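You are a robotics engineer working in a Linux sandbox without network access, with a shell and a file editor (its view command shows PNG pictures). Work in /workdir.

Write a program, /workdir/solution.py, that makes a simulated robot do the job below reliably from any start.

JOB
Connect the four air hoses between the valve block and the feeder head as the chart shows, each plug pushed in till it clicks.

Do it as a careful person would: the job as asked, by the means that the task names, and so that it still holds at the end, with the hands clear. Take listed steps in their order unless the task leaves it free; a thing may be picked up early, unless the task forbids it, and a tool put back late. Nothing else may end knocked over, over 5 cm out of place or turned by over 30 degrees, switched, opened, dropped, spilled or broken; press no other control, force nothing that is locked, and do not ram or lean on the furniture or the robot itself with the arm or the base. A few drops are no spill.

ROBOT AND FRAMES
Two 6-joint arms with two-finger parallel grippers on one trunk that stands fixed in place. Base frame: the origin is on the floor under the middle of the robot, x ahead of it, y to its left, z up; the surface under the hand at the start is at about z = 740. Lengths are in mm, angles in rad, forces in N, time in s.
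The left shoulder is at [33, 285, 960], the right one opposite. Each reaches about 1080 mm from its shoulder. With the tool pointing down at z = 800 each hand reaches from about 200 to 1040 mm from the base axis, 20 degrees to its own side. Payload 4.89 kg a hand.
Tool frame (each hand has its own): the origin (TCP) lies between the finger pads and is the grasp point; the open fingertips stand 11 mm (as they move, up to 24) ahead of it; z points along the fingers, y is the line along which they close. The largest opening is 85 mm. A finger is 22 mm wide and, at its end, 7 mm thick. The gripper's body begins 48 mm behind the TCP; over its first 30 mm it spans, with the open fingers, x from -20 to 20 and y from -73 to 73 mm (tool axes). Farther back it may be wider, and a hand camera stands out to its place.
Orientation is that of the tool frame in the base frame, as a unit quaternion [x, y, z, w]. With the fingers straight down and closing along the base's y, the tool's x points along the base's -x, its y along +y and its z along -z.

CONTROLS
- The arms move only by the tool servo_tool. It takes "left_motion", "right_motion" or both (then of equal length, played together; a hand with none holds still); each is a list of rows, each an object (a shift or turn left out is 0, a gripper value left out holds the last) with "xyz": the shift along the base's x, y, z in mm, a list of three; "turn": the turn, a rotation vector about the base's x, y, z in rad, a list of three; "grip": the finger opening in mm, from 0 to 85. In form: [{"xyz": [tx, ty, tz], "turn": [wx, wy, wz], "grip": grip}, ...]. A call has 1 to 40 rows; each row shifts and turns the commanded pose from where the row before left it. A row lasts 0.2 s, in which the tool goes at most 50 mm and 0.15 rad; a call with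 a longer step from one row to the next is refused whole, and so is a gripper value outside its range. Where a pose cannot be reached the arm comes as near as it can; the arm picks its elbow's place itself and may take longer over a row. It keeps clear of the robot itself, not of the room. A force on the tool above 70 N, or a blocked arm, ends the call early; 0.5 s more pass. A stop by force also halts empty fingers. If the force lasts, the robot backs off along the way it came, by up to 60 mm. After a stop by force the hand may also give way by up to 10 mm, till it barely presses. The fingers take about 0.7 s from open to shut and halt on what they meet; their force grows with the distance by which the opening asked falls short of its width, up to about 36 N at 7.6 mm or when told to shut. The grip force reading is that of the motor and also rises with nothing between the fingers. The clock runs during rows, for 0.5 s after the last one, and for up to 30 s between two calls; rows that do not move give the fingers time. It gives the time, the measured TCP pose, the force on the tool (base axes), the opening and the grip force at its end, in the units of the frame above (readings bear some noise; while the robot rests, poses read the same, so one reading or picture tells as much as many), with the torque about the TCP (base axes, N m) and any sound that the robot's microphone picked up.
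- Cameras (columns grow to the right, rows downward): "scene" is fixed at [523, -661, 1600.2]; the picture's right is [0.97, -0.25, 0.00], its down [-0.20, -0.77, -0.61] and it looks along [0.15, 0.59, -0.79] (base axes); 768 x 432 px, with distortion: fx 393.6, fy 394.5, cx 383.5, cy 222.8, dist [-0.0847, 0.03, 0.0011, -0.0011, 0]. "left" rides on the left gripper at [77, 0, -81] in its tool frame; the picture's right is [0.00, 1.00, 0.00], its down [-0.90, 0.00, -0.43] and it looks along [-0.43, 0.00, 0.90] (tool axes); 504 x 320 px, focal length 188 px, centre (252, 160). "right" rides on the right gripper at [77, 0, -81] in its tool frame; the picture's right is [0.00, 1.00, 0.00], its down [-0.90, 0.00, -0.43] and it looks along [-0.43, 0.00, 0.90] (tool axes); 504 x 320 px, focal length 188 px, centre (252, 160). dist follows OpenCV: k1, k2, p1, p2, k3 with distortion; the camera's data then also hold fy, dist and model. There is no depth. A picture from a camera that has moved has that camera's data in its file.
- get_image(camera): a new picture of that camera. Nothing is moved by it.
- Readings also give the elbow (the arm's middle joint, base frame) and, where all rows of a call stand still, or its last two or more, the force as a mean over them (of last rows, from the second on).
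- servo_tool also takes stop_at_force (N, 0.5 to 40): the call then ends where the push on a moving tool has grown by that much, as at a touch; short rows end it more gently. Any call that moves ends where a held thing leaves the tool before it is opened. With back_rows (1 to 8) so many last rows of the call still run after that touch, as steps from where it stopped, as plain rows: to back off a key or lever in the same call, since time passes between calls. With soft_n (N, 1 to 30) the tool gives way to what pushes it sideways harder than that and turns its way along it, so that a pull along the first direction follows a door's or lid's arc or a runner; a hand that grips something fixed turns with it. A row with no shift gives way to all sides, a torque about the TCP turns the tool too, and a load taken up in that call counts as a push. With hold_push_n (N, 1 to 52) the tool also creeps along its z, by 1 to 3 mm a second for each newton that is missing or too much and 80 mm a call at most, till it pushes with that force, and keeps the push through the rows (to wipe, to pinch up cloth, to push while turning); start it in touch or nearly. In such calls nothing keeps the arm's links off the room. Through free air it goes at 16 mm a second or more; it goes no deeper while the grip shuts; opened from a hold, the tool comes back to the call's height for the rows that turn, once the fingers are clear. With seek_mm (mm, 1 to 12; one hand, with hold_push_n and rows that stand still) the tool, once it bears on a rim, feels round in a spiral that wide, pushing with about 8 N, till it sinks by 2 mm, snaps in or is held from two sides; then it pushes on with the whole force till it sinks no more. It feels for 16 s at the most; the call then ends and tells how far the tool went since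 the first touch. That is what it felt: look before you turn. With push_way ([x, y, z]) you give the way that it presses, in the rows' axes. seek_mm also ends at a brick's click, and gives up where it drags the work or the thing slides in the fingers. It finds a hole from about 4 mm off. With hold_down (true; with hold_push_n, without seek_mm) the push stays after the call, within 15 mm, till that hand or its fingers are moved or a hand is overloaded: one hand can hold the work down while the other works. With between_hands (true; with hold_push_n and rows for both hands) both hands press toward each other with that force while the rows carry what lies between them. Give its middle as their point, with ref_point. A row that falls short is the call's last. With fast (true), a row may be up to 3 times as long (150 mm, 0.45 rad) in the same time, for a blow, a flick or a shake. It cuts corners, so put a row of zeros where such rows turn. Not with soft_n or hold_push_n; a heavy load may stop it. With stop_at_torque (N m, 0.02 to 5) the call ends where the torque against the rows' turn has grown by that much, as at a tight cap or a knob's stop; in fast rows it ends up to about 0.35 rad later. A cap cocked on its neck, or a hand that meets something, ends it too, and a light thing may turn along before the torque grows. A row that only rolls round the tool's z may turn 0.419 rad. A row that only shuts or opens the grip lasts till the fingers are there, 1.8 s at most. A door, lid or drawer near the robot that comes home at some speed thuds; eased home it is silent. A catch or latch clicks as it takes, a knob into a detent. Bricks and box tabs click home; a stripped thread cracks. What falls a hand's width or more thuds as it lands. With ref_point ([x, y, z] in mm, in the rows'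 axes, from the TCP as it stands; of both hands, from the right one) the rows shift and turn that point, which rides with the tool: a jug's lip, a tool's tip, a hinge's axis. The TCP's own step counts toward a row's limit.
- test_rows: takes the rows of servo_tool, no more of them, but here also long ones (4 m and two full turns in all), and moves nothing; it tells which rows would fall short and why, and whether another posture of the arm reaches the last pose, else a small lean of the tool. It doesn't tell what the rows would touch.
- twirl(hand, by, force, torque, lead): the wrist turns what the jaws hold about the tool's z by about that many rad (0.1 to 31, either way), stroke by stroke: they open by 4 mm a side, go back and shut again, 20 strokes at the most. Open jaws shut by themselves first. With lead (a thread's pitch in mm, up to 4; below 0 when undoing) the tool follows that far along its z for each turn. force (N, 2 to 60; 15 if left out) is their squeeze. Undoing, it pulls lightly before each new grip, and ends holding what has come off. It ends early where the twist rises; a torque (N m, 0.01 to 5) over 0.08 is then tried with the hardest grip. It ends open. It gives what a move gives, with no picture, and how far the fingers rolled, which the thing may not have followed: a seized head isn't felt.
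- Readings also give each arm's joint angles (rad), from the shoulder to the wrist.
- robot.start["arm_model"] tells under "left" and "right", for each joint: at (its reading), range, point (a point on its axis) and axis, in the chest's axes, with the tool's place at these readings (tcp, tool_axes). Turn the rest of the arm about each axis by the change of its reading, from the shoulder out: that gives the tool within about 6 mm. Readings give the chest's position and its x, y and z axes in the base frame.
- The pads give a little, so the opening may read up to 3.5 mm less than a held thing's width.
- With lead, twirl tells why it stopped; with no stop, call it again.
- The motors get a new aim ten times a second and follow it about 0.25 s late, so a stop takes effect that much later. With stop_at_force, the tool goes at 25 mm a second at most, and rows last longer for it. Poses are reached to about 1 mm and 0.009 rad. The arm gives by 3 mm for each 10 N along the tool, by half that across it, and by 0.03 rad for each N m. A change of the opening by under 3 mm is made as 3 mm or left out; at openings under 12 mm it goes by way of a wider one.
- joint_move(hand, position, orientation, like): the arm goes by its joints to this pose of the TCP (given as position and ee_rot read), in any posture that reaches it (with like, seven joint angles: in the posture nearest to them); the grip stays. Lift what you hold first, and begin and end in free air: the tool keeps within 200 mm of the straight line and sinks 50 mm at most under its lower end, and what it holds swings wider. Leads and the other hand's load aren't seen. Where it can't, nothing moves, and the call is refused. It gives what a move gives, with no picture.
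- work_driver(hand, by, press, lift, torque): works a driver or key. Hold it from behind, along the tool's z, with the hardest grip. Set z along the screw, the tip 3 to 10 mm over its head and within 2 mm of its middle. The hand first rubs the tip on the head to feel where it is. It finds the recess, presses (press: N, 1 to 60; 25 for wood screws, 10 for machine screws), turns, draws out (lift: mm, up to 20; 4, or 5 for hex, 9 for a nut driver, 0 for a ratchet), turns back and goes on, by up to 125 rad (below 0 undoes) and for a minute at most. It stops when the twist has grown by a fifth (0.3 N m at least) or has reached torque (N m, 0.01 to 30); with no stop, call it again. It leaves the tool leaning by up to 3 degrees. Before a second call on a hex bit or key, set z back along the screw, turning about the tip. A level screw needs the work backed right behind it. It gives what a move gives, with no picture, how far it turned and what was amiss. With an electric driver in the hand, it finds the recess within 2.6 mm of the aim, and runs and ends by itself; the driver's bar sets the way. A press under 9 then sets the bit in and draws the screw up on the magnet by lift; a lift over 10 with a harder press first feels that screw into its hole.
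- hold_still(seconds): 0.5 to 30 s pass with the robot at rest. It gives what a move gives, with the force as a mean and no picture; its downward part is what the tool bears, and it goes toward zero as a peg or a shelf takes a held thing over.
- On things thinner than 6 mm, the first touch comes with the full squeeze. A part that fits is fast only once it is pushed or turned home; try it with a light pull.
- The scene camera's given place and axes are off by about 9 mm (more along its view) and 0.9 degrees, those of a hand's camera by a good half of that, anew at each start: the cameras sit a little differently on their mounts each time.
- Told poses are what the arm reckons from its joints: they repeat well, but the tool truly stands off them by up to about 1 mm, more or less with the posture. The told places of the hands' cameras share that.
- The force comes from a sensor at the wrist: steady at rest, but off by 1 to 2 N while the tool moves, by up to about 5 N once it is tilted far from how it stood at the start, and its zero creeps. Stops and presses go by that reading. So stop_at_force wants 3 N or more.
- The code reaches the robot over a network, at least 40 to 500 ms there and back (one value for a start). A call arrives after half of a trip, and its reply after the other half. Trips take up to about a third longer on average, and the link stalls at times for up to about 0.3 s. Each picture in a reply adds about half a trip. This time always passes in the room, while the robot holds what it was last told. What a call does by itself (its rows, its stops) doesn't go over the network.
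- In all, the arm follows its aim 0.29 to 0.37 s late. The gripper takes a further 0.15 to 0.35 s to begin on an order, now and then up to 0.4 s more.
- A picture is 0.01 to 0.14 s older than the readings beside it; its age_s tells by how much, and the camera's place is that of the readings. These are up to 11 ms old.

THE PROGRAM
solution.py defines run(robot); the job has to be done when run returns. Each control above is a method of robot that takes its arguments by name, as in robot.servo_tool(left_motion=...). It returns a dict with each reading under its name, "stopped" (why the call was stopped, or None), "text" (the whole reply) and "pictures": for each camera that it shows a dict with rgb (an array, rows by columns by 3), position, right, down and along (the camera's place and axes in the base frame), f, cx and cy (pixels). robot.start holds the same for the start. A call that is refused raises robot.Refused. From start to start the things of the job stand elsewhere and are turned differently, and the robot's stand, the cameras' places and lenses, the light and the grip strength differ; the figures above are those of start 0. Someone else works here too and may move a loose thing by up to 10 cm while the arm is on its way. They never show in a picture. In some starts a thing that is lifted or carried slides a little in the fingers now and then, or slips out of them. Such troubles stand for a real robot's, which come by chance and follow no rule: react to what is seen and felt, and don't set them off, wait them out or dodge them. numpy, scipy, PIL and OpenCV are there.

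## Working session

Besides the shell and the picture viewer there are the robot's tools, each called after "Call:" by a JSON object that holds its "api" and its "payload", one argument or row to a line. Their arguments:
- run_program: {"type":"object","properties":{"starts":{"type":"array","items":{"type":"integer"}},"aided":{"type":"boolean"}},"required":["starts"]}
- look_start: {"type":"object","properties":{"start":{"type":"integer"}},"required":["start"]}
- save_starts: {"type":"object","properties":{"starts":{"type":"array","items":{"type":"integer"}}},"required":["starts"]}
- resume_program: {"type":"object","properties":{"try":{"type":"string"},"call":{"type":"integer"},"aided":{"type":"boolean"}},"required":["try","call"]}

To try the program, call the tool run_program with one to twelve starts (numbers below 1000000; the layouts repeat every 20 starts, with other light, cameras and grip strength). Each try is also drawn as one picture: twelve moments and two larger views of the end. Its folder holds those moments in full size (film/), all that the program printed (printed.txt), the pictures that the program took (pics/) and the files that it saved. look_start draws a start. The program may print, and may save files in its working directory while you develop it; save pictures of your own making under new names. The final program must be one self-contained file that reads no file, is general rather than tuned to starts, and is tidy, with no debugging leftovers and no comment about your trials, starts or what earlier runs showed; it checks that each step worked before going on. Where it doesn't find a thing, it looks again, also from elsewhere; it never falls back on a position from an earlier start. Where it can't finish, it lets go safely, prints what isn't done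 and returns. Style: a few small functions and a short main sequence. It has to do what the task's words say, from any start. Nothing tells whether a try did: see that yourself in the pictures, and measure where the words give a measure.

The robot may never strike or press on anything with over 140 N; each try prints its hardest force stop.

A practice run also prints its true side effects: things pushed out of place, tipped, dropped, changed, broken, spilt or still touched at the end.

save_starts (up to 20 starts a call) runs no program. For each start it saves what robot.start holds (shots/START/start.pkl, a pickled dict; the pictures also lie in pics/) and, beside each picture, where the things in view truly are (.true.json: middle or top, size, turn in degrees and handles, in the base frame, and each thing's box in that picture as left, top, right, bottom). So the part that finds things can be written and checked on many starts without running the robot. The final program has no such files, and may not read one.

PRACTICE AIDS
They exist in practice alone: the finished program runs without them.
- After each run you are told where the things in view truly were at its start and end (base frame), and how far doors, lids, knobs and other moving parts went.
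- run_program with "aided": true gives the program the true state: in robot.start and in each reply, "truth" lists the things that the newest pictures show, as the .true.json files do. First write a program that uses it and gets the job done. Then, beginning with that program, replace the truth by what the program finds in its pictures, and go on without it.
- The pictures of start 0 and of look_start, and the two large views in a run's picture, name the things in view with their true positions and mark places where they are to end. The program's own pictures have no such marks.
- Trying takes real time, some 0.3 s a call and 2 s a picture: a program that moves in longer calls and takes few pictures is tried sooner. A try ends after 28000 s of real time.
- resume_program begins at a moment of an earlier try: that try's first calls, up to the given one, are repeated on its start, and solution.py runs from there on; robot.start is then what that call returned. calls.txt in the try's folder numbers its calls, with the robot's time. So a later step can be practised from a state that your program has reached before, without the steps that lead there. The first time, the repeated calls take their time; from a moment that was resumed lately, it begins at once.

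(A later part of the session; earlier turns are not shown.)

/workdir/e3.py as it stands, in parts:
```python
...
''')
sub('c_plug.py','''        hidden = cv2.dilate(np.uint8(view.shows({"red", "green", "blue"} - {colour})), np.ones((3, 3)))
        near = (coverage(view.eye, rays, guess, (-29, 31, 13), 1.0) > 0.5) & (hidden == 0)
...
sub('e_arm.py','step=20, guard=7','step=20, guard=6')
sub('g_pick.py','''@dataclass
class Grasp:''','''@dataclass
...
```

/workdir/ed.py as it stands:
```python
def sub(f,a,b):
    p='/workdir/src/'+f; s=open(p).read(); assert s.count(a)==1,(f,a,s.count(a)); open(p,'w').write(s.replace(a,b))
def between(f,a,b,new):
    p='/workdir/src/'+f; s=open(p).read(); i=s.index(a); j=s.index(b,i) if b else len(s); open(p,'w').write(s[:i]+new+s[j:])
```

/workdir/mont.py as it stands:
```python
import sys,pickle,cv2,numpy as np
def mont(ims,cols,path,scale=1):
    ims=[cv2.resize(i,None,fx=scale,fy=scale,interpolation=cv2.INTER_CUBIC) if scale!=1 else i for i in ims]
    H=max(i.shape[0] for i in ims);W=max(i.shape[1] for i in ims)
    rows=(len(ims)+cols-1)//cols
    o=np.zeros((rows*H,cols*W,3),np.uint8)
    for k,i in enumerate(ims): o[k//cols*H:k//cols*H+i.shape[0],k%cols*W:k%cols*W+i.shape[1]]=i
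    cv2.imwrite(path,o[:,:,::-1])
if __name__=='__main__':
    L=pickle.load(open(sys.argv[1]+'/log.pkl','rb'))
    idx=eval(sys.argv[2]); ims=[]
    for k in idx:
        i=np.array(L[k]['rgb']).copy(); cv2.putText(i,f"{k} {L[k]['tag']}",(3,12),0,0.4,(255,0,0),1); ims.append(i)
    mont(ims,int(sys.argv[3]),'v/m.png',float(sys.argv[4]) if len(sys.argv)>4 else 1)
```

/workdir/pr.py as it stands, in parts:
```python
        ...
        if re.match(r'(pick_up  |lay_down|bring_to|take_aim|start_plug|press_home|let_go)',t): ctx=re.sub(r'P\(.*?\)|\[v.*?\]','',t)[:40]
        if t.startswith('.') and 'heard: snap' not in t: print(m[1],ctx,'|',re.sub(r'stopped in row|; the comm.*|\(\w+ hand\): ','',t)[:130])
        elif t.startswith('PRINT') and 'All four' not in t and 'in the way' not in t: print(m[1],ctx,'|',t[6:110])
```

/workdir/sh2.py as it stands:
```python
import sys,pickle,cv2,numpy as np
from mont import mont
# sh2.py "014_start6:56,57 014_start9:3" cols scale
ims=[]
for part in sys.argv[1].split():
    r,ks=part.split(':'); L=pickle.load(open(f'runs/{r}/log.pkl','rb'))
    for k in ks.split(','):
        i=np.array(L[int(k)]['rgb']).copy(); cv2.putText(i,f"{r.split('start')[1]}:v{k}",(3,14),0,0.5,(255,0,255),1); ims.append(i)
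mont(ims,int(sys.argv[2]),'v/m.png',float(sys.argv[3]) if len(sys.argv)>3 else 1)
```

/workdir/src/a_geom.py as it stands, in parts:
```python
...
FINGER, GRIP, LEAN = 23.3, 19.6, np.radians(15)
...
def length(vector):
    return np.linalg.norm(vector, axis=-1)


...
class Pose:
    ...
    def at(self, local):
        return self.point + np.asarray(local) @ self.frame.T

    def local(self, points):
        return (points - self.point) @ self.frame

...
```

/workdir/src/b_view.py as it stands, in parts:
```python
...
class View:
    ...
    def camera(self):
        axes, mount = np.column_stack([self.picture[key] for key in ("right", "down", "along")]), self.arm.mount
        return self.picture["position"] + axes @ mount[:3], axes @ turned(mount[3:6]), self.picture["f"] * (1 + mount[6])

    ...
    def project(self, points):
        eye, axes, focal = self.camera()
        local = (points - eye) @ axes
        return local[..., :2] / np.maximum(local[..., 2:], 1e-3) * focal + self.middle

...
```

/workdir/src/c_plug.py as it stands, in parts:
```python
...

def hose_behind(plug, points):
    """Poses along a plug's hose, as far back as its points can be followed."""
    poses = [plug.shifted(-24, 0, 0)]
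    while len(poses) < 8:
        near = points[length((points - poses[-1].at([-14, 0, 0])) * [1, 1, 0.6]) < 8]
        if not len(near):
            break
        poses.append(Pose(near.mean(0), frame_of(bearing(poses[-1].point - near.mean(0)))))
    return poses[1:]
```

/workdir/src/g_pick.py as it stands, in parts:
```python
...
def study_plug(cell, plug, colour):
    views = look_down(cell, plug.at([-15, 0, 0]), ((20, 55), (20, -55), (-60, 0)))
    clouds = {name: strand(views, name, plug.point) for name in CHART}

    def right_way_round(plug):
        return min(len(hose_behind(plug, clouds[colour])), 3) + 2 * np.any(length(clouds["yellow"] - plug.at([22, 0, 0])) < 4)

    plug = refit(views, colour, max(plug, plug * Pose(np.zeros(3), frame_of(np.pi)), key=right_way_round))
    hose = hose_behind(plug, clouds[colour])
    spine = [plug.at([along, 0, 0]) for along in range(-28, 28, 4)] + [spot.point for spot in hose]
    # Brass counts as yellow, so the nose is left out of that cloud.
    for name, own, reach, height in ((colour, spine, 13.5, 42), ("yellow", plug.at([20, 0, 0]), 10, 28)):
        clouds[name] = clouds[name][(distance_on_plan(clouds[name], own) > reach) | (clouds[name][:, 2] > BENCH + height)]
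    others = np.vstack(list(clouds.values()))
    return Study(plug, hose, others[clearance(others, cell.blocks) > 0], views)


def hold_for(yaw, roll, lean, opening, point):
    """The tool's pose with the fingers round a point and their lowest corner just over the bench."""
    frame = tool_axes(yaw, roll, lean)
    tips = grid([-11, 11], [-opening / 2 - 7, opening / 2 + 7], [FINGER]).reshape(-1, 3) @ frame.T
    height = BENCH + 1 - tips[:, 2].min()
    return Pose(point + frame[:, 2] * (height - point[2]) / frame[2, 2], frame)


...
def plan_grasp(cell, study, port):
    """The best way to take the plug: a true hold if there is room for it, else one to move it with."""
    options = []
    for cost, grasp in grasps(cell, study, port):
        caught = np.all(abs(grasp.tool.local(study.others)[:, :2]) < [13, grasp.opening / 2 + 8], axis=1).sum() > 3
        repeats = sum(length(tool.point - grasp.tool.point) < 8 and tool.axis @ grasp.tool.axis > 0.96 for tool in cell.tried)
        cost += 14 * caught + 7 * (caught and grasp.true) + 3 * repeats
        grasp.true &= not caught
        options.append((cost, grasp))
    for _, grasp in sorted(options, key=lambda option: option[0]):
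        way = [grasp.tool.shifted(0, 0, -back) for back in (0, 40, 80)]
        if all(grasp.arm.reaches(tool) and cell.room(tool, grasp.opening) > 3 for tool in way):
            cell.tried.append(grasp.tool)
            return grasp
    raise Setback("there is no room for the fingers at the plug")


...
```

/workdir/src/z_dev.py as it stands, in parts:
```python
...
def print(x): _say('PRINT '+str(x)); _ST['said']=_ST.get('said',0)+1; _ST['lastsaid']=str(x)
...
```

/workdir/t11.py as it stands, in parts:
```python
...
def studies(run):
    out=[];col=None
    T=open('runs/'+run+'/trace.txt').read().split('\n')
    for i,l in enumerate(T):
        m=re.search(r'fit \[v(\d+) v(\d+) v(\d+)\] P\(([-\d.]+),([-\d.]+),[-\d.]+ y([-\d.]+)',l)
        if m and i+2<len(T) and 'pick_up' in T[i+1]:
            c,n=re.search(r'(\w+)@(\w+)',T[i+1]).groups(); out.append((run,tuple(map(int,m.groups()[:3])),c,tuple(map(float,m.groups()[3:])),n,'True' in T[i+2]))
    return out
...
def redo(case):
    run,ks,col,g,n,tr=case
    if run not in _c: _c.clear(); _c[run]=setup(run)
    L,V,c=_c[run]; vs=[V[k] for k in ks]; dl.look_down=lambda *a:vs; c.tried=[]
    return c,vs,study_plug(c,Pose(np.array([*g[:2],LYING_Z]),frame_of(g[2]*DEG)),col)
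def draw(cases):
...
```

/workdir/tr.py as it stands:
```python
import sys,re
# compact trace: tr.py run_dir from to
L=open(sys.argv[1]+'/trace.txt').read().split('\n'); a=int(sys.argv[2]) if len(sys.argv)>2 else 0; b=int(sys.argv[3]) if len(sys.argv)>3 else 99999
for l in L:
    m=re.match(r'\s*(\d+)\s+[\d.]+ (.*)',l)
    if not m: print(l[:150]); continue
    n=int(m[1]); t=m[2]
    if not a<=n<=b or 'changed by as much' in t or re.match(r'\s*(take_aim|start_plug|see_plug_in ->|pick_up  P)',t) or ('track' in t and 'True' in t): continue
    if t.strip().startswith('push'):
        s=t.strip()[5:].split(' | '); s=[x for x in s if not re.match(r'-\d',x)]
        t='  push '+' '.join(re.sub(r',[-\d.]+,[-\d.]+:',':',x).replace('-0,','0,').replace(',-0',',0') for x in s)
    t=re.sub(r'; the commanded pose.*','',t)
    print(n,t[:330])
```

View /workdir/v/m.png

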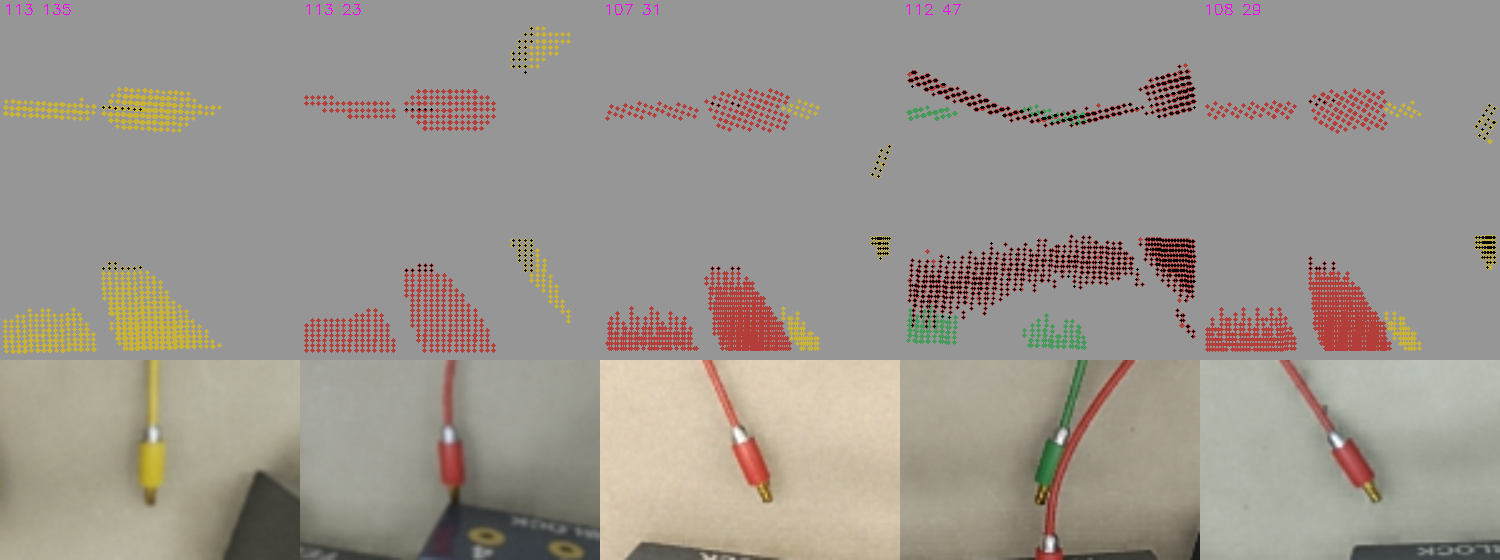

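```bash
cd /workdir && python3 - <<'E'
from ed import sub,between
between('g_pick.py','    spine = [plug.at([along','    others = np.vstack','''    spine = [plug.at([along, 0, 0]) for along in range(28, -28, -4)] + [spot.point for spot in hose]
    clouds[colour] = beside(views, clouds[colour], np.array(spine), 11)
    clouds["yellow"] = beside(views, clouds["yellow"], np.array(spine[:5]), 7)  # brass counts as yellow
''')
sub('c_plug.py','def hose_behind(','''def beside(views, points, spine, reach):
    """Those of the points that no view shows within a reach of a line of other points."""
    for view in views:
        pixels = cKDTree(view.project(spine)).query(view.project(points))[0]
        points = points[pixels * length(spine[0] - view.eye) / view.camera()[2] > reach]
    return points


def hose_behind(''')
E
cat > t12.py <<'E'
from t11 import *
import glob,pickle
res=[]
for d in sorted(glob.glob('runs/015_start*')):
    run=d[5:]; S=studies(run); seen={}; line=''
    for case in S:
        k=(case[2],case[4]); seen[k]=seen.get(k,0)+1
        if seen[k]>2: continue
        try:
            c,vs,st=redo(case); port=[p for p in c.ports if p.name==case[4]][0]
            tool=hold_for(st.plug.yaw,0,LEAN,24,st.plug.point-2.5*st.plug.axis)
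            n=np.all(abs(tool.local(st.others)[:, :2]) < [13, 20], axis=1).sum()
        except Setback as e: n=-1
        res.append((case,n)); line+=f' {case[2][0]}{case[1][0]}:{n}'
    print(run,line,flush=True)
pickle.dump(res,open('v/res.pkl','wb'))
E
time python3 t12.py
```

```text
015_start103  r15:0 r23:0 g31:0 g39:537 g45:494 b165:0 b171:0 b181:0 y189:238 y197:286 y203:0 y257:0
015_start104  r15:0 r27:0 r35:0 r41:0 g107:0 g115:0 g127:0 b177:0 b185:0 y197:0 y203:0 y682:120 y688:153
015_start107  r15:0 r25:0 r31:0 g97:0 g105:0 g111:0 b183:0 b193:0 y201:0 y207:0
015_start108  r15:0 r23:0 r29:0 g107:177 g113:0 g121:82 g132:88 b253:0 b261:0 y271:13 y282:14
015_start111  r15:0 r23:0 r29:0 g37:0 g45:0 g51:0 b71:0 b83:153 b89:40 y105:0 y117:0 y237:0 y243:0
015_start112  r15:0 r25:0 g33:0 g47:129 g53:0 b87:0 b95:0 y103:0 y109:0
015_start113  r15:0 r23:0 r29:0 g97:0 g105:14 g111:0 b119:0 b127:0 y135:0 y141:0
015_start114  r15:0 r23:0 r29:0 g37:0 g45:0 b53:0 b61:0 y339:0 y345:0
015_start115  r15:0 r25:0 g33:0 g41:10 b49:0 b55:0 b63:0 y71:0 y77:0Traceback (most recent call last):
  File "/workdir/t12.py", line 10, in <module>
    c,vs,st=redo(case); port=[p for p in c.ports if p.name==case[4]][0]
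            ~~~~^^^^^^
  File "/workdir/t11.py", line 14, in redo
    if run not in _c: _c.clear(); _c[run]=setup(run)
                                          ~~~~~^^^^^
  File "/workdir/t8.py", line 4, in setup
    L,V,C=load('runs/'+run); s=int(run.split('start')[1])
          ~~~~^^^^^^^^^^^^^
  File "/workdir/dl.py", line 8, in load
    L=pickle.load(open(run+'/log.pkl','rb')); C=pickle.load(open(run+'/cal.pkl','rb'))
EOFError: Ran out of input

real	0m59.899s
user	1m14.379s
sys	0m3.538s
```

```bash
cd /workdir && ls -la runs/015_start116 | head -20; df -h /workdir | tail -1; du -sh runs; cat > t13.py <<'E'
from t11 import *
def case(s,k): return [c for c in studies(f'015_start{s}') if c[1][0]==k][0]
if __name__=='__main__': draw([case(*x) for x in eval(sys.argv[1])])
E
python3 t13.py "[(103,39),(103,189),(108,107),(108,271),(111,83),(111,89),(113,105),(115,41),(104,682),(108,121)]"
```

```text
total 148336
drwxr-xr-x  4 agent agent      4096 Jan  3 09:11 .
drwxr-xr-x 39 agent agent      4096 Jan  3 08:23 ..
-rw-r--r--  1 agent agent     39867 Jan  1  1970 calls.txt
drwxr-xr-x  2 agent agent      4096 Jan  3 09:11 film
-rw-r--r--  1 agent agent   1248757 Jan  1  1970 film.png
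-rw-r--r--  1 agent agent 150436203 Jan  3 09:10 log.pkl
drwxr-xr-x  2 agent agent     36864 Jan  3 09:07 pics
-rw-r--r--  1 agent agent        27 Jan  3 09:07 printed.txt
-rw-r--r--  1 agent agent     56997 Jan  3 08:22 solution.py
-rw-r--r--  1 agent agent     52993 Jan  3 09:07 trace.txt
/dev/vda        252G  7.9G   74G  10% /
6.4G	runs
```

View /workdir/v/m.png

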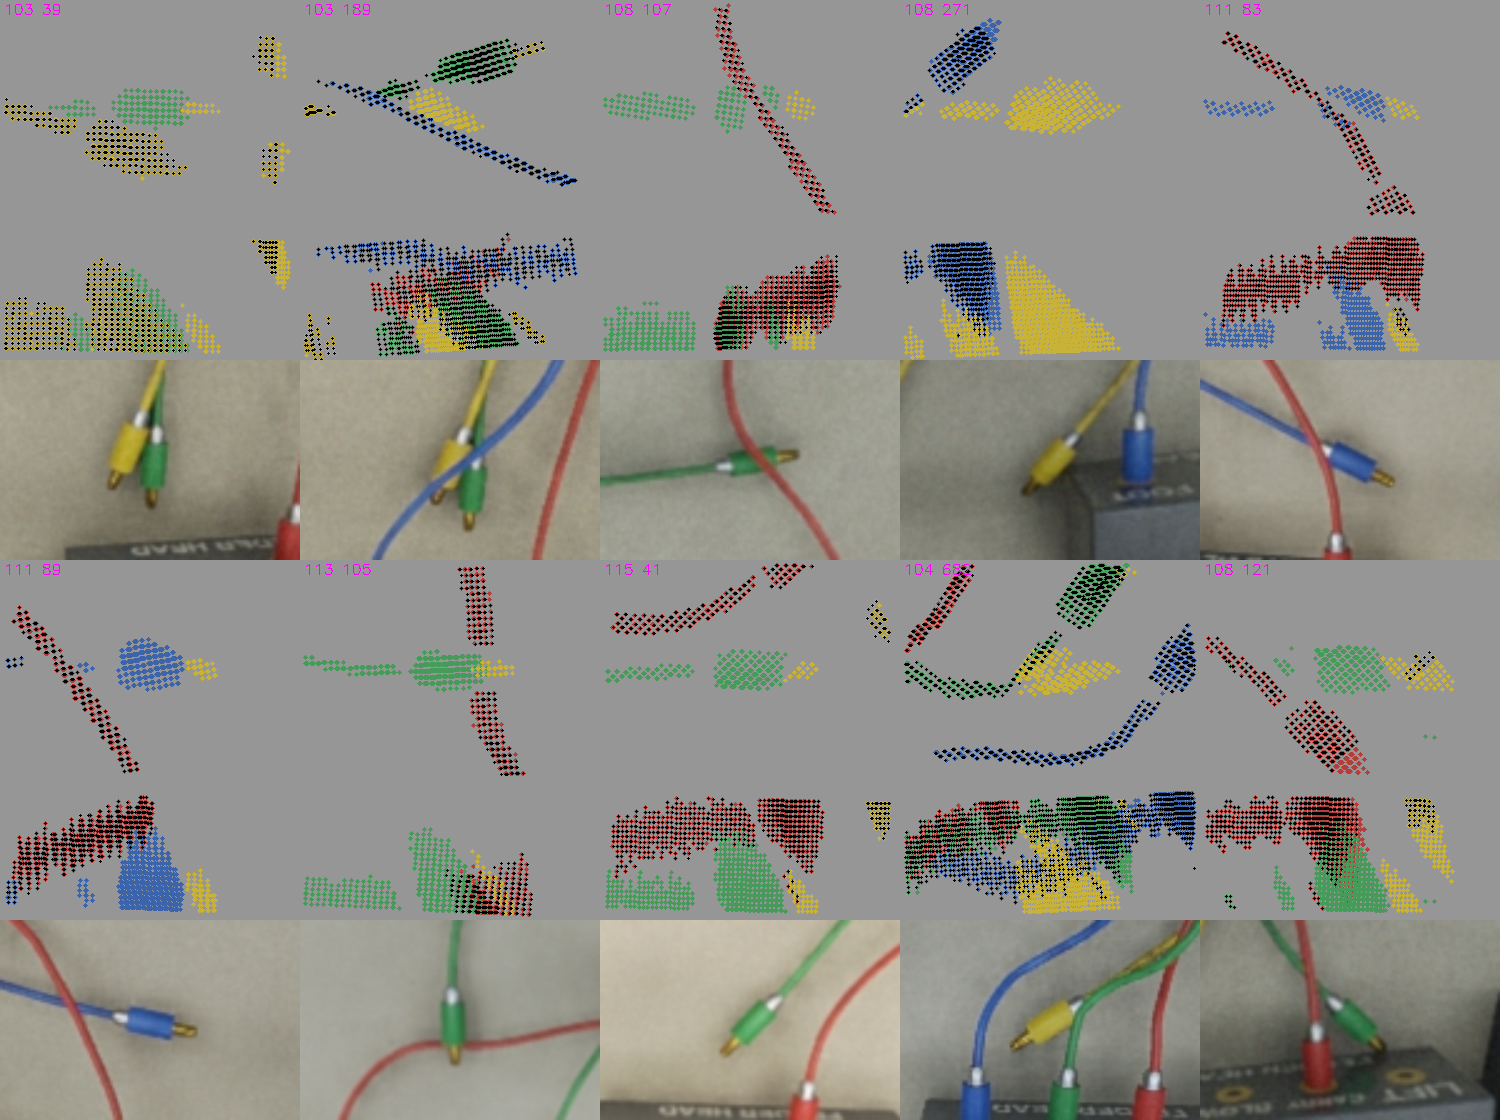

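```bash
cd /workdir && sed -i 's/grasp.opening \/ 2 + 8\], axis=1).sum() > 3/grasp.opening \/ 2 + 8], axis=1).sum() > 20/' src/g_pick.py && python3 tr.py runs/015_start108 330 560 | grep -v "^[0-9]* *fit" | cut -c1-220 | head -60
```

```text
334   touch_down -> 0.40
335  pick_up -> G(left [-130.0, 0.0, -0.0] o24.0 False w14.9)
335  lay_down  left red arr
336   free_spot -> P(606.8,112.6,757.4 y49.8 p-0.0 s0.00)
351  pick_up   red@1
351   plan G(left [-138.0, 0.0, -0.0] o24.0 False w85.2) at [3.0, 0.0, -2.0] dyaw -180 hose7
358   touch_down -> 0.40
359  pick_up -> G(left [-138.0, 0.0, -0.0] o24.0 False w14.9)
359  lay_down  left red arr
360   free_spot -> P(599.5,186.1,757.3 y41.9 p-0.4 s0.00)
375  pick_up   red@1
375   plan G(left [43.0, 0.0, 30.0] o24.0 False w84.9) at [-4.0, -0.0, 2.0] dyaw 0 hose7
383   touch_down -> 0.12
384  pick_up -> G(left [43.0, 0.0, 30.0] o24.0 False w14.9)
384  lay_down  left red arr
385   free_spot -> P(600.5,130.0,756.9 y43.0 p-0.7 s0.00)
390 connect  green
415  pick_up   green@4
415   plan G(left [99.0, 0.0, -0.0] o24.0 False w85.2) at [-40.0, -0.0, -5.0] dyaw 1 hose7
423   touch_down -> 0.40
424  pick_up -> G(left [99.0, 0.0, -0.0] o24.0 False w3.7)
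424  lay_down  left green arr
425   free_spot -> P(596.7,-58.1,756.3 y99.3 p-1.4 s0.00)
441  pick_up   green@4
441   plan G(left [113.0, 0.0, 15.0] o30.0 True w25.7) at [-2.0, -1.0, 1.0] dyaw 20 hose7
449   touch_down -> 0.05
450  pick_up -> G(left [113.0, 0.0, 15.0] o30.0 True w14.9)
450  bring_to  left green@4
474   push 0.5:0,0,0 1.7:0,0,0 1.8:2,1,1 3.3:3,1,0 4.3:6,1,1 6.5:3,0,-1 7.0:5,1,1 7.9:8,0,2 8.5:9,0,0 8.9:11,2,0 11.3:10,1,2 12.6:10,0,0snap 12.6:1,-2,-2
489  pick_up   green@BLOW
489    !! plan_grasp: there is no room for the fingers at the plug
489   !! pick_up: there is no room for the fingers at the plug
489  PRINT green hose: there is no room for the fingers at the plug
489  let_go  green
496  inspect B(671.0,243.7,787.9 y1.7) {3}
503  inspect B(719.9,13.6,787.5 y6.8) {1}
513  pick_up   green@BLOW
513    !! plan_grasp: there is no room for the fingers at the plug
513   !! pick_up: there is no room for the fingers at the plug
513  PRINT green hose: there is no room for the fingers at the plug
513  let_go  green
520  inspect B(671.4,243.7,787.8 y1.8) {3}
527  inspect B(719.9,13.8,787.6 y6.9) {1}
537  pick_up   green@BLOW
537    !! plan_grasp: there is no room for the fingers at the plug
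537   !! pick_up: there is no room for the fingers at the plug
537  PRINT green hose: there is no room for the fingers at the plug
537  let_go  green
544  inspect B(671.3,243.8,787.8 y1.8) {3}
551  inspect B(719.7,13.8,787.5 y6.8) {1}
```

View /workdir/runs/015_start108/film.png

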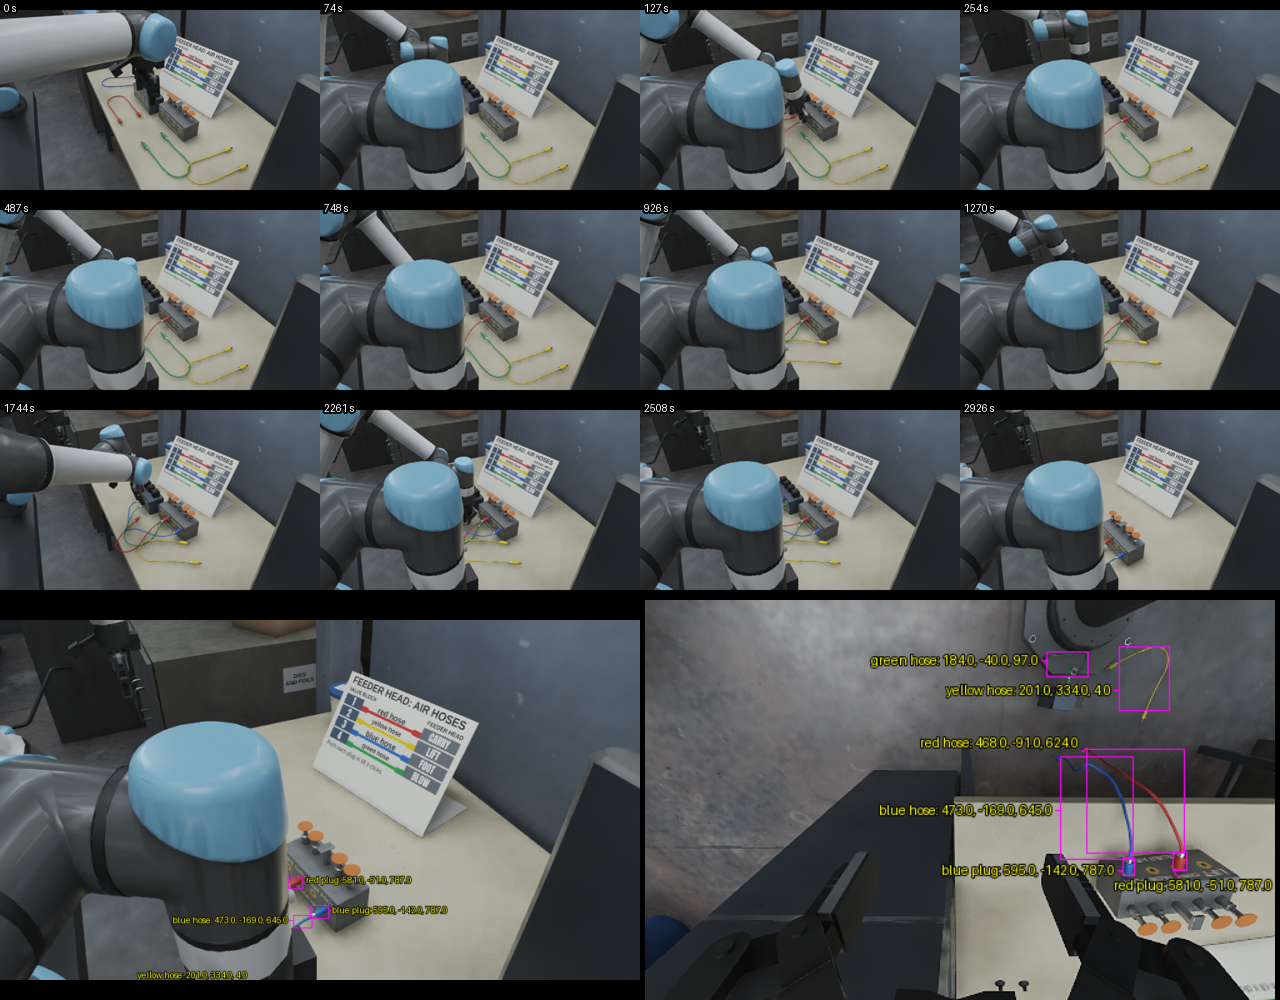

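```bash
cd /workdir && python3 tr.py runs/015_start108 1345 1480 | cut -c1-250 | head -60; python3 tr.py runs/015_start108 474 489 | cut -c1-200
```

```text
1360   push 0.7:0,0,0 1.6:1,1,1 3.5:3,1,1 4.0:3,0,0 5.0:4,1,1 6.2:5,1,-1 7.0:6,-1,2 7.8:8,0,0 8.7:11,1,0 9.2:13,-1,1 11.0:13,0,1 12.9:13,0,1snap 12.9:-2,-1,-3
1363 connect  green
1369  fit [v461 v462] P(691.7,61.0,748.5 y48.8 p-0.8 s0.80) moved[-1.65, 0.11, 1.14] err[-0.56, 0.37, 1.53] dy-0.2 truepitch0
1375  fit [v463 v464 v465] P(692.1,61.1,748.1 y48.4 p-0.2 s0.79) moved[0.34, -0.15, -0.45] err[-0.21, 0.22, 1.08] dy-0.6 truepitch0
1375  pick_up   green@BLOW
1375   plan G(right [35.0, 0.0, -0.0] o24.0 False w85.2) at [-78.0, 7.0, -4.0] dyaw -14 hose5
1378   fit [v463 v464 v465 v466] P(692.1,61.1,748.2 y48.1 p0.1 s0.79) moved[0.03, -0.02, 0.12] err[-0.18, 0.2, 1.2] dy-0.9 truepitch0
1382   touch_down -> 0.60
1383  pick_up -> G(right [35.0, 0.0, -0.0] o24.0 False w4.3)
1383  lay_down  right green arr
1384   free_spot -> P(652.0,85.2,758.4 y48.1 p0.1 s0.00)
1393  fit [v467 v468] P(664.4,74.0,747.1 y36.6 p0.2 s0.79) moved[-1.32, -0.18, -0.33] err[-0.02, -0.66, -0.93] dy-0.4 truepitch0
1400  fit [v469 v470 v471] P(664.2,73.9,747.3 y36.9 p0.4 s0.79) moved[-0.18, 0.09, 0.25] err[-0.2, -0.56, -0.68] dy-0.1 truepitch0
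1400  pick_up   green@BLOW
1400   plan G(right [59.0, 0.0, -0.0] o31.5 False w84.9) at [-67.0, 0.0, -2.0] dyaw 22 hose7
1404   fit [v469 v470 v471 v472] P(664.1,73.9,746.7 y36.9 p-2.1 s0.52) moved[-0.09, 0.0, -0.66] err[-0.24, -0.56, -1.35] dy-0.1 truepitch0
1408   touch_down -> 0.30
1409  pick_up -> G(right [59.0, 0.0, -0.0] o31.5 False w4.3)
1409  lay_down  right green arr
1410   free_spot -> P(624.5,90.0,756.8 y36.9 p-2.1 s0.00)
1419  fit [v473 v474] P(647.7,86.3,747.2 y45.9 p1.1 s0.79) moved[-0.78, 0.07, -0.21] err[0.34, -0.28, -0.81] dy-0.1 truepitch0
1426  fit [v475 v476 v477] P(647.3,85.8,747.7 y46.0 p0.9 s0.79) moved[-0.64, -0.03, 0.5] err[-0.29, -0.31, -0.31] dy-0.0 truepitch0
1426  pick_up   green@BLOW
1426   plan G(left [-154.0, 0.0, -0.0] o30.0 False w85.2) at [2.0, -1.0, -3.0] dyaw 160 hose6
1429   fit [v475 v476 v477 v478] P(647.1,85.9,748.1 y45.9 p0.8 s0.79) moved[-0.04, 0.24, 0.45] err[-0.34, -0.08, 0.13] dy-0.1 truepitch0
1433   touch_down -> 0.10
1434  pick_up -> G(left [-154.0, 0.0, -0.0] o30.0 False w14.9)
1434  lay_down  left green arr
1435   free_spot -> P(607.2,101.8,758.2 y45.9 p0.8 s0.00)
1444  fit [v479 v480] P(646.2,87.7,747.6 y39.7 p-0.1 s0.80) moved[-1.86, -0.01, 0.18] err[0.27, 0.2, -0.42] dy-0.3 truepitch0
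1450  fit [v481 v482 v483] P(645.9,87.5,747.7 y40.1 p0.3 s0.80) moved[-0.31, 0.01, 0.07] err[-0.04, 0.22, -0.35] dy0.1 truepitch0
1450  pick_up   green@BLOW
1450   plan G(right [-118.0, 0.0, -0.0] o31.5 False w85.2) at [-78.0, 2.0, -3.0] dyaw -158 hose7
1454   fit [v481 v482 v483 v484] P(646.5,87.9,747.0 y40.1 p0.3 s0.79) moved[0.65, -0.1, -0.65] err[0.61, 0.11, -0.99] dy0.1 truepitch0
1458   touch_down -> 0.00
1459  pick_up -> G(right [-118.0, 0.0, -0.0] o31.5 False w4.3)
1459  lay_down  right green arr
1460   free_spot -> P(614.3,111.6,756.3 y40.1 p0.3 s0.00)
1467    . right [366.1, -459.6, 1068.0] F[-0.9, -0.9, -0.5] w26.4 heard: pop, pop, thud, thud, thud, thud

474   push 0.5:0,0,0 1.7:0,0,0 1.8:2,1,1 3.3:3,1,0 4.3:6,1,1 6.5:3,0,-1 7.0:5,1,1 7.9:8,0,2 8.5:9,0,0 8.9:11,2,0 11.3:10,1,2 12.6:10,0,0snap 12.6:1,-2,-2
482  fit [v119 v120] P(691.3,61.3,748.7 y48.8 p1.5 s0.81) moved[-1.81, 1.25, 1.32] err[-0.48, 0.94, 1.74] dy-0.2 truepitch0
489  fit [v121 v122 v123] P(692.6,61.2,747.3 y48.9 p2.0 s0.78) moved[0.71, -1.03, -1.43] err[0.23, -0.09, 0.31] dy-0.1 truepitch0
489  pick_up   green@BLOW
489    !! plan_grasp: there is no room for the fingers at the plug
489   !! pick_up: there is no room for the fingers at the plug
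489  PRINT green hose: there is no room for the fingers at the plug
489  let_go  green
```

```bash
cd /workdir && sed -n '1455,1472p' runs/015_start108/calls.txt | cut -c1-260; python3 sh2.py "015_start108:481,483,484,485,121,123" 3
```

```text
1455 2704.8 s servo_tool
1456 2707.7 s servo_tool
1457 2708.8 s servo_tool
1458 2711.1 s servo_tool
1459 2713.0 s servo_tool
1460 2714.4 s servo_tool
1461 2717.1 s servo_tool
1462 2720.7 s servo_tool
1463 2722.8 s servo_tool
1464 2724.8 s servo_tool
1465 2726.6 s servo_tool
1466 2728.0 s servo_tool
1467 2732.4 s servo_tool
1468 2733.8 s servo_tool
1469 2738.2 s servo_tool
1470 2739.0 s get_image
1471 2741.0 s servo_tool
1472 2741.5 s get_image
```

View /workdir/v/m.png

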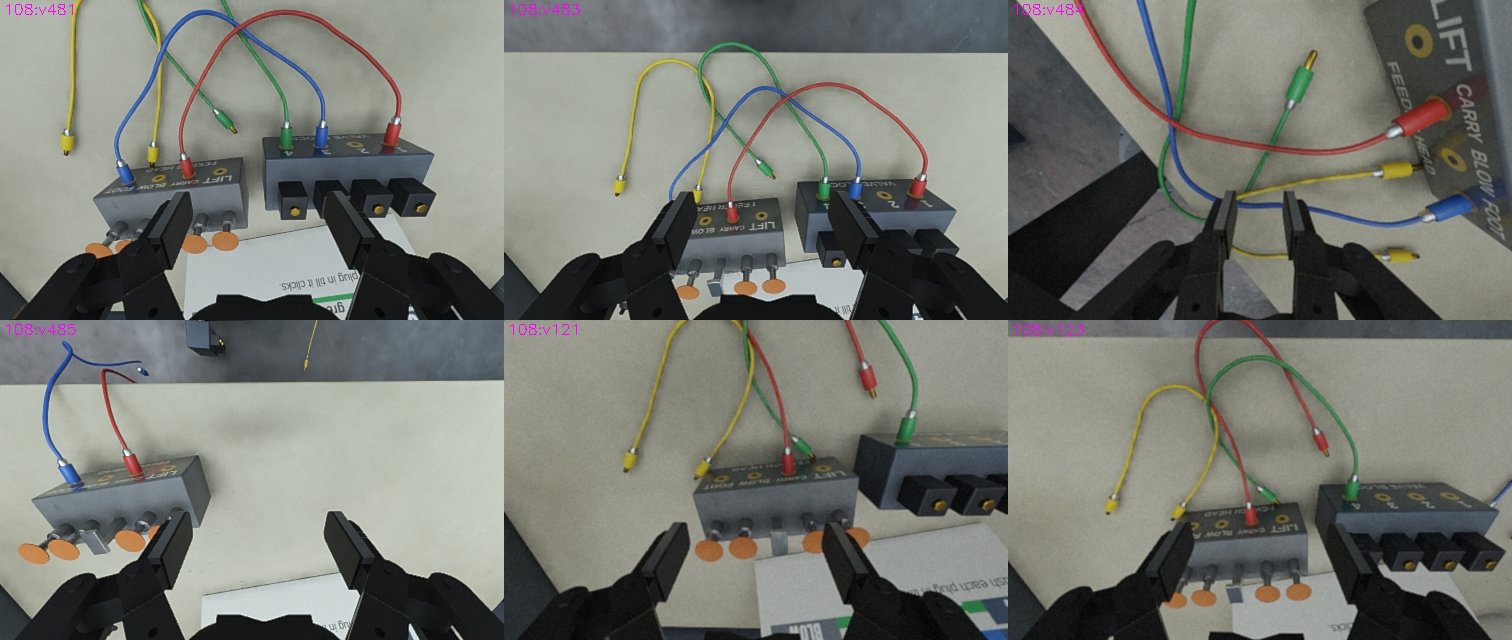

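```bash
cd /workdir && python3 tr.py runs/015_start114 280 345 | cut -c1-200 | head -24; echo; python3 tr.py runs/015_start103 165 330 | grep -v "^[0-9]* *fit" | cut -c1-170 | head -30; echo; python3 tr.py runs/015_start104 440 560 | grep -v "^[0-9]* *fit" | cut -c1-170 | head -16
```

```text
281   push 0.1:0,0,0 2.0:0,0,1 2.7:2,0,0 4.2:4,2,0 5.9:4,1,0 7.2:4,1,0 7.9:5,0,0 8.5:8,1,0 9.2:10,0,1 9.7:13,1,1 10.3:14,0,0 13.0:10,0,-1snap 13.0:2,-1,-3
289  fit [v59 v60] P(566.3,189.9,746.8 y85.4 p1.6 s0.82) moved[0.99, -0.11, -0.6] err[-5.7, 0.42, -1.05] dy-179.6 truepitch0
295  fit [v61 v62 v63] P(566.3,190.0,746.5 y85.4 p1.7 s0.75) moved[0.11, 0.02, -0.34] err[-5.59, 0.45, -1.38] dy-179.6 truepitch0
295  pick_up   blue@FOOT
295   plan G(right [115.0, 0.0, 15.0] o33.0 True w23.7) at [-1.0, -1.0, 1.0] dyaw 30 hose3
299   fit [v61 v62 v63 v64] P(566.5,190.3,746.2 y85.2 p0.6 s0.76) moved[0.3, -0.17, -0.28] err[-5.26, 0.26, -1.76] dy-179.8 truepitch0
303   touch_down -> 0.15
304  pick_up -> G(right [115.0, 0.0, 15.0] o33.0 True w14.8)
304  bring_to  right blue@FOOT
307   fit [v65] P(653.4,-178.9,888.9 y-12.6 p23.8 s0.83) moved[-4.01, -0.0, -0.03] err[-6.77, -0.74, 6.46] dy170.4 truepitch30
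317   push 
329   push 0.1:4,-1,3 0.7:6,-1,2 1.4:8,-2,1 1.5:11,-1,2 1.4:1,0,-1
337   push 
345   push 


176  pick_up   green@BLOW
176   plan G(right [2.0, 0.0, -0.0] o24.0 False w85.2) at [-3.0, 0.0, -3.0] dyaw 0 hose1
184   touch_down -> 0.50
185  pick_up -> G(right [2.0, 0.0, -0.0] o24.0 False w14.9)
185  lay_down  right green arr
186   free_spot -> P(606.3,-144.3,757.6 y1.4 p-0.5 s0.00)
201  pick_up   green@BLOW
201   plan G(right [-1.0, 0.0, -0.0] o24.0 False w84.7) at [-2.0, -0.0, -3.0] dyaw 0 hose1
206      . right [609.9, -154.2, 778.7] F[0.3, -0.1, 1.3] w24.5 stopped in row 5 (right hand): GUARD
207  let_go  green
216  inspect B(665.4,85.2,787.5 y17.8) {0, 3}
223  inspect B(742.1,-145.3,787.9 y3.9) {1}
233  pick_up   green@BLOW
233   plan G(right [-10.0, 0.0, 15.0] o27.0 False w85.2) at [-2.0, 0.0, 1.0] dyaw -10 hose2
241   touch_down -> 13.95
242   !! pick_up: the fingers missed the plug
242  PRINT green hose: the fingers missed the plug
242  let_go  green
252  inspect B(665.2,85.1,787.5 y17.8) {0, 3}
259  inspect B(742.0,-145.3,788.0 y4.0) {1}
269  pick_up   green@BLOW
269   plan G(right [-1.0, 0.0, -0.0] o24.0 False w85.2) at [-3.0, 0.0, -2.0] dyaw 0 hose1
277   touch_down -> 7.30
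278  pick_up -> G(right [-1.0, 0.0, -0.0] o24.0 False w11.5)
278  lay_down  right green arr
279     . right [617.4, -156.5, 778.1] F[-0.1, -0.2, 5.9] w0.0 stopped in row 1 (right hand): GUARD
293  pick_up   green@BLOW
293   plan G(right [-14.0, 0.0, 15.0] o27.0 False w85.2) at [-2.0, 0.0, 0.0] dyaw -10 hose2
301   touch_down -> 7.35
302  pick_up -> G(right [-14.0, 0.0, 15.0] o27.0 False w5.5)

443   push 0.6:0,-1,0 1.8:2,-1,-1 2.8:5,-1,0 4.5:4,0,0 5.9:5,1,0 6.5:7,0,0 6.8:9,-1,0 7.5:12,-1,1 8.2:15,0,1 8.4:17,-1,2 11.6:13,0,1snap 11.6:0,3,-4
457  pick_up   green@BLOW
457   plan G(right [1.0, 0.0, -0.0] o31.5 False w84.9) at [-68.0, 1.0, -1.0] dyaw -25 hose7
460   !! pick_up: the plug is no longer where it was seen
460  PRINT green hose: the plug is no longer where it was seen
460  let_go  green
469  inspect B(657.6,134.2,787.8 y-3.2) {3}
476  inspect B(694.2,-96.6,787.6 y-1.5) {1}
486  pick_up   green@BLOW
486   plan G(right [52.0, 0.0, -0.0] o31.5 False w85.1) at [-81.0, -0.0, -3.0] dyaw 25 hose7
489   !! pick_up: the plug is no longer where it was seen
489  PRINT green hose: the plug is no longer where it was seen
489  let_go  green
498  inspect B(657.9,134.2,787.4 y-3.1) {3}
505  inspect B(694.2,-96.5,787.6 y-1.5) {1}
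515  pick_up   green@BLOW
```

```bash
cd /workdir && for s in 103 104 107 108 111 112 113 114 115 116 117 119; do echo "== $s: $(grep PRINT runs/015_start$s/trace.txt | sed -E 's/.*PRINT //; s/[0-9.]+/N/g; s/; the comm.*//' | cut -c1-70 | sort | uniq -c | sort -rn | awk '{$1=$1; printf "%s | ",$0}')"; done | cut -c1-520
```

```text
== 103: 12 stopped in row N (right hand): the force on the tool changed by as muc | 12 green hose: the fingers missed the plug | 3 yellow hose: the plug is no longer where it was seen | 3 green hose: stopped in row N (right hand): the force on the tool chang | 2 yellow hose: the right hand fell short of its goal | 2 yellow hose: the fingers missed the plug | 1 yellow hose: stopped in row N (right hand): the force on the tool chan | 1 the right hand fell short of its goal | 1 the plug slipped out | 1 stopped in row 
== 104: 9 yellow hose: there is no room for the fingers at the plug | 8 stopped in row N (left hand): the force on the tool changed by as much | 5 red hose: the fingers missed the plug | 4 stopped in row N (right hand): the force on the tool changed by as muc | 3 yellow hose: the fingers missed the plug | 2 green hose: the plug is no longer where it was seen | 1 green hose: stopped in row N (right hand): the held thing left the too | 1 Not done: yellow hose at N | 
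== 107: 17 stopped in row N (left hand): the force on the tool changed by as much | 12 stopped in row N (right hand): the force on the tool changed by as muc | 7 yellow hose: the fingers missed the plug | 6 yellow hose: stopped in row N (right hand): the force on the tool chan | 2 yellow hose: the plug is no longer where it was seen | 1 yellow hose: the right hand fell short of its goal | 1 red hose: the fingers missed the plug | 1 green hose: the fingers missed the plug | 1 Not done: red hose at N, green hose at B
== 108: 14 yellow hose: there is no room for the fingers at the plug | 12 green hose: there is no room for the fingers at the plug | 2 green hose: no loose green plug is to be seen | 2 a block is not to be seen | 1 Not done: green hose at BLOW, yellow hose at N, yellow hose at LIFT | 
== 111: 7 yellow hose: the fingers missed the plug | 5 yellow hose: the right hand fell short of its goal | 4 the right hand fell short of its goal | 3 yellow hose: stopped in row N (left hand): the force on the tool chang | 3 stopped in row N (left hand): the force on the tool changed by as much | 1 Not done: yellow hose at N, yellow hose at LIFT | 
== 112: 5 yellow hose: the right hand fell short of its goal | 5 yellow hose: the plug is no longer where it was seen | 3 stopped in row N (right hand): the force on the tool changed by as muc | 2 the right hand fell short of its goal | 1 Not done: yellow hose at N, yellow hose at LIFT | 
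== 113: 5 yellow hose: the plug is no longer where it was seen | 4 yellow hose: the right hand fell short of its goal | 3 the right hand fell short of its goal | 1 Not done: yellow hose at N, yellow hose at LIFT | 
== 114: 40 blue hose: no loose blue plug is to be seen | 4 yellow hose: no loose yellow plug is to be seen | 3 yellow hose: the right hand fell short of its goal | 3 yellow hose: the plug is no longer where it was seen | 1 yellow hose: the fingers missed the plug | 1 blue hose: the plug does not find the hole | 1 Not done: blue hose at FOOT, yellow hose at N, yellow hose at LIFT | 
== 115: 5 yellow hose: the plug is no longer where it was seen | 4 yellow hose: the right hand fell short of its goal | 2 the right hand fell short of its goal | 1 yellow hose: the fingers missed the plug | 1 Not done: yellow hose at N, yellow hose at LIFT | 
== 116: 28 red hose: there is no room for the fingers at the plug | 1 yellow hose: the fingers missed the plug | 1 green hose: the plug does not find the hole | 1 blue hose: stopped in row N (left hand): the held thing left the tool | 1 Not done: red hose at N | 
== 117: 2 yellow hose: the plug is no longer where it was seen | 2 green hose: the plug is no longer where it was seen | 1 green hose: stopped in row N (right hand): the force on the tool chang | 1 Not done: yellow hose at N | 
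== 119: 1 green hose: the plug is no longer where it was seen | 1 green hose: the fingers missed the plug | 1 All four hoses are connectedN | 
```

```bash
cd /workdir && python3 tr.py runs/015_start104 450 460 | cut -c1-200; python3 tr.py runs/015_start116 397 560 | grep -v -E "^[0-9]* *(fit|inspect)" | cut -c1-190 | head -24;  python3 tr.py runs/015_start116 987 1000 | cut -c1-190; python3 sh2.py "015_start114:61,63,64 015_start104:115,117,118 015_start103:31,33,39" 3
```

```text
451  fit [v113 v114] P(678.9,1.8,747.9 y26.6 p0.6 s0.80) moved[-2.16, 0.58, 0.5] err[-0.34, -0.98, -0.1] dy-0.4 truepitch0
457  fit [v115 v116 v117] P(679.2,1.9,747.7 y27.0 p1.3 s0.81) moved[0.28, -0.1, -0.2] err[-0.06, -1.08, -0.29] dy-0.0 truepitch0
457  pick_up   green@BLOW
457   plan G(right [1.0, 0.0, -0.0] o31.5 False w84.9) at [-68.0, 1.0, -1.0] dyaw -25 hose7
460   fit [v115 v116 v117 v118] P(679.4,1.6,746.5 y26.2 p-1.6 s0.33) moved[-0.02, -0.33, -1.18] err[0.01, -1.41, -1.47] dy-0.8 truepitch0
460   !! pick_up: the plug is no longer where it was seen
460  PRINT green hose: the plug is no longer where it was seen
460  let_go  green

397 connect  green
408  pick_up   green@4
408   plan G(right [125.0, 0.0, 15.0] o24.0 True w85.2) at [-3.0, 0.0, 0.0] dyaw -0 hose7
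415   touch_down -> 0.35
416  pick_up -> G(right [125.0, 0.0, 15.0] o24.0 True w14.8)
416  bring_to  right green@4
430   push 
442   push 1.0:4,0,1 2.0:5,0,1 2.5:8,0,1 3.1:11,0,2 3.0:1,0,0
451   push 
461   push 
469   push 
477   push 
485   push 
493   push 
501   push 
509   push 
517   push 
517   !! start_plug: the plug does not find the hole
517  PRINT green hose: the plug does not find the hole
517  let_go  green
517   lay_down  right green
517    free_spot -> P(581.5,9.1,784.5 y2.2 p-0.5 s0.00)
547  pick_up   green@4
547   plan G(left [11.0, 0.0, -0.0] o24.0 False w85.2) at [-40.0, 1.0, -4.0] dyaw -3 hose7
987 inspect B(714.4,-138.4,788.2 y-10.2) {0, 1, 2, 3}
987 connect  red
992  fit [v201 v202] P(621.6,103.9,746.2 y23.4 p0.4 s0.63) moved[-6.76, -1.22, -1.16] err[2.08, 0.15, -1.78] dy-1.6 truepitch0
998  fit [v203 v204 v205] P(620.4,103.3,746.5 y24.6 p1.0 s0.61) moved[-1.39, -0.1, 0.27] err[0.68, 0.04, -1.51] dy-0.4 truepitch0
998  pick_up   red@1
998    !! plan_grasp: there is no room for the fingers at the plug
998   !! pick_up: there is no room for the fingers at the plug
998  PRINT red hose: there is no room for the fingers at the plug
998  let_go  red
```

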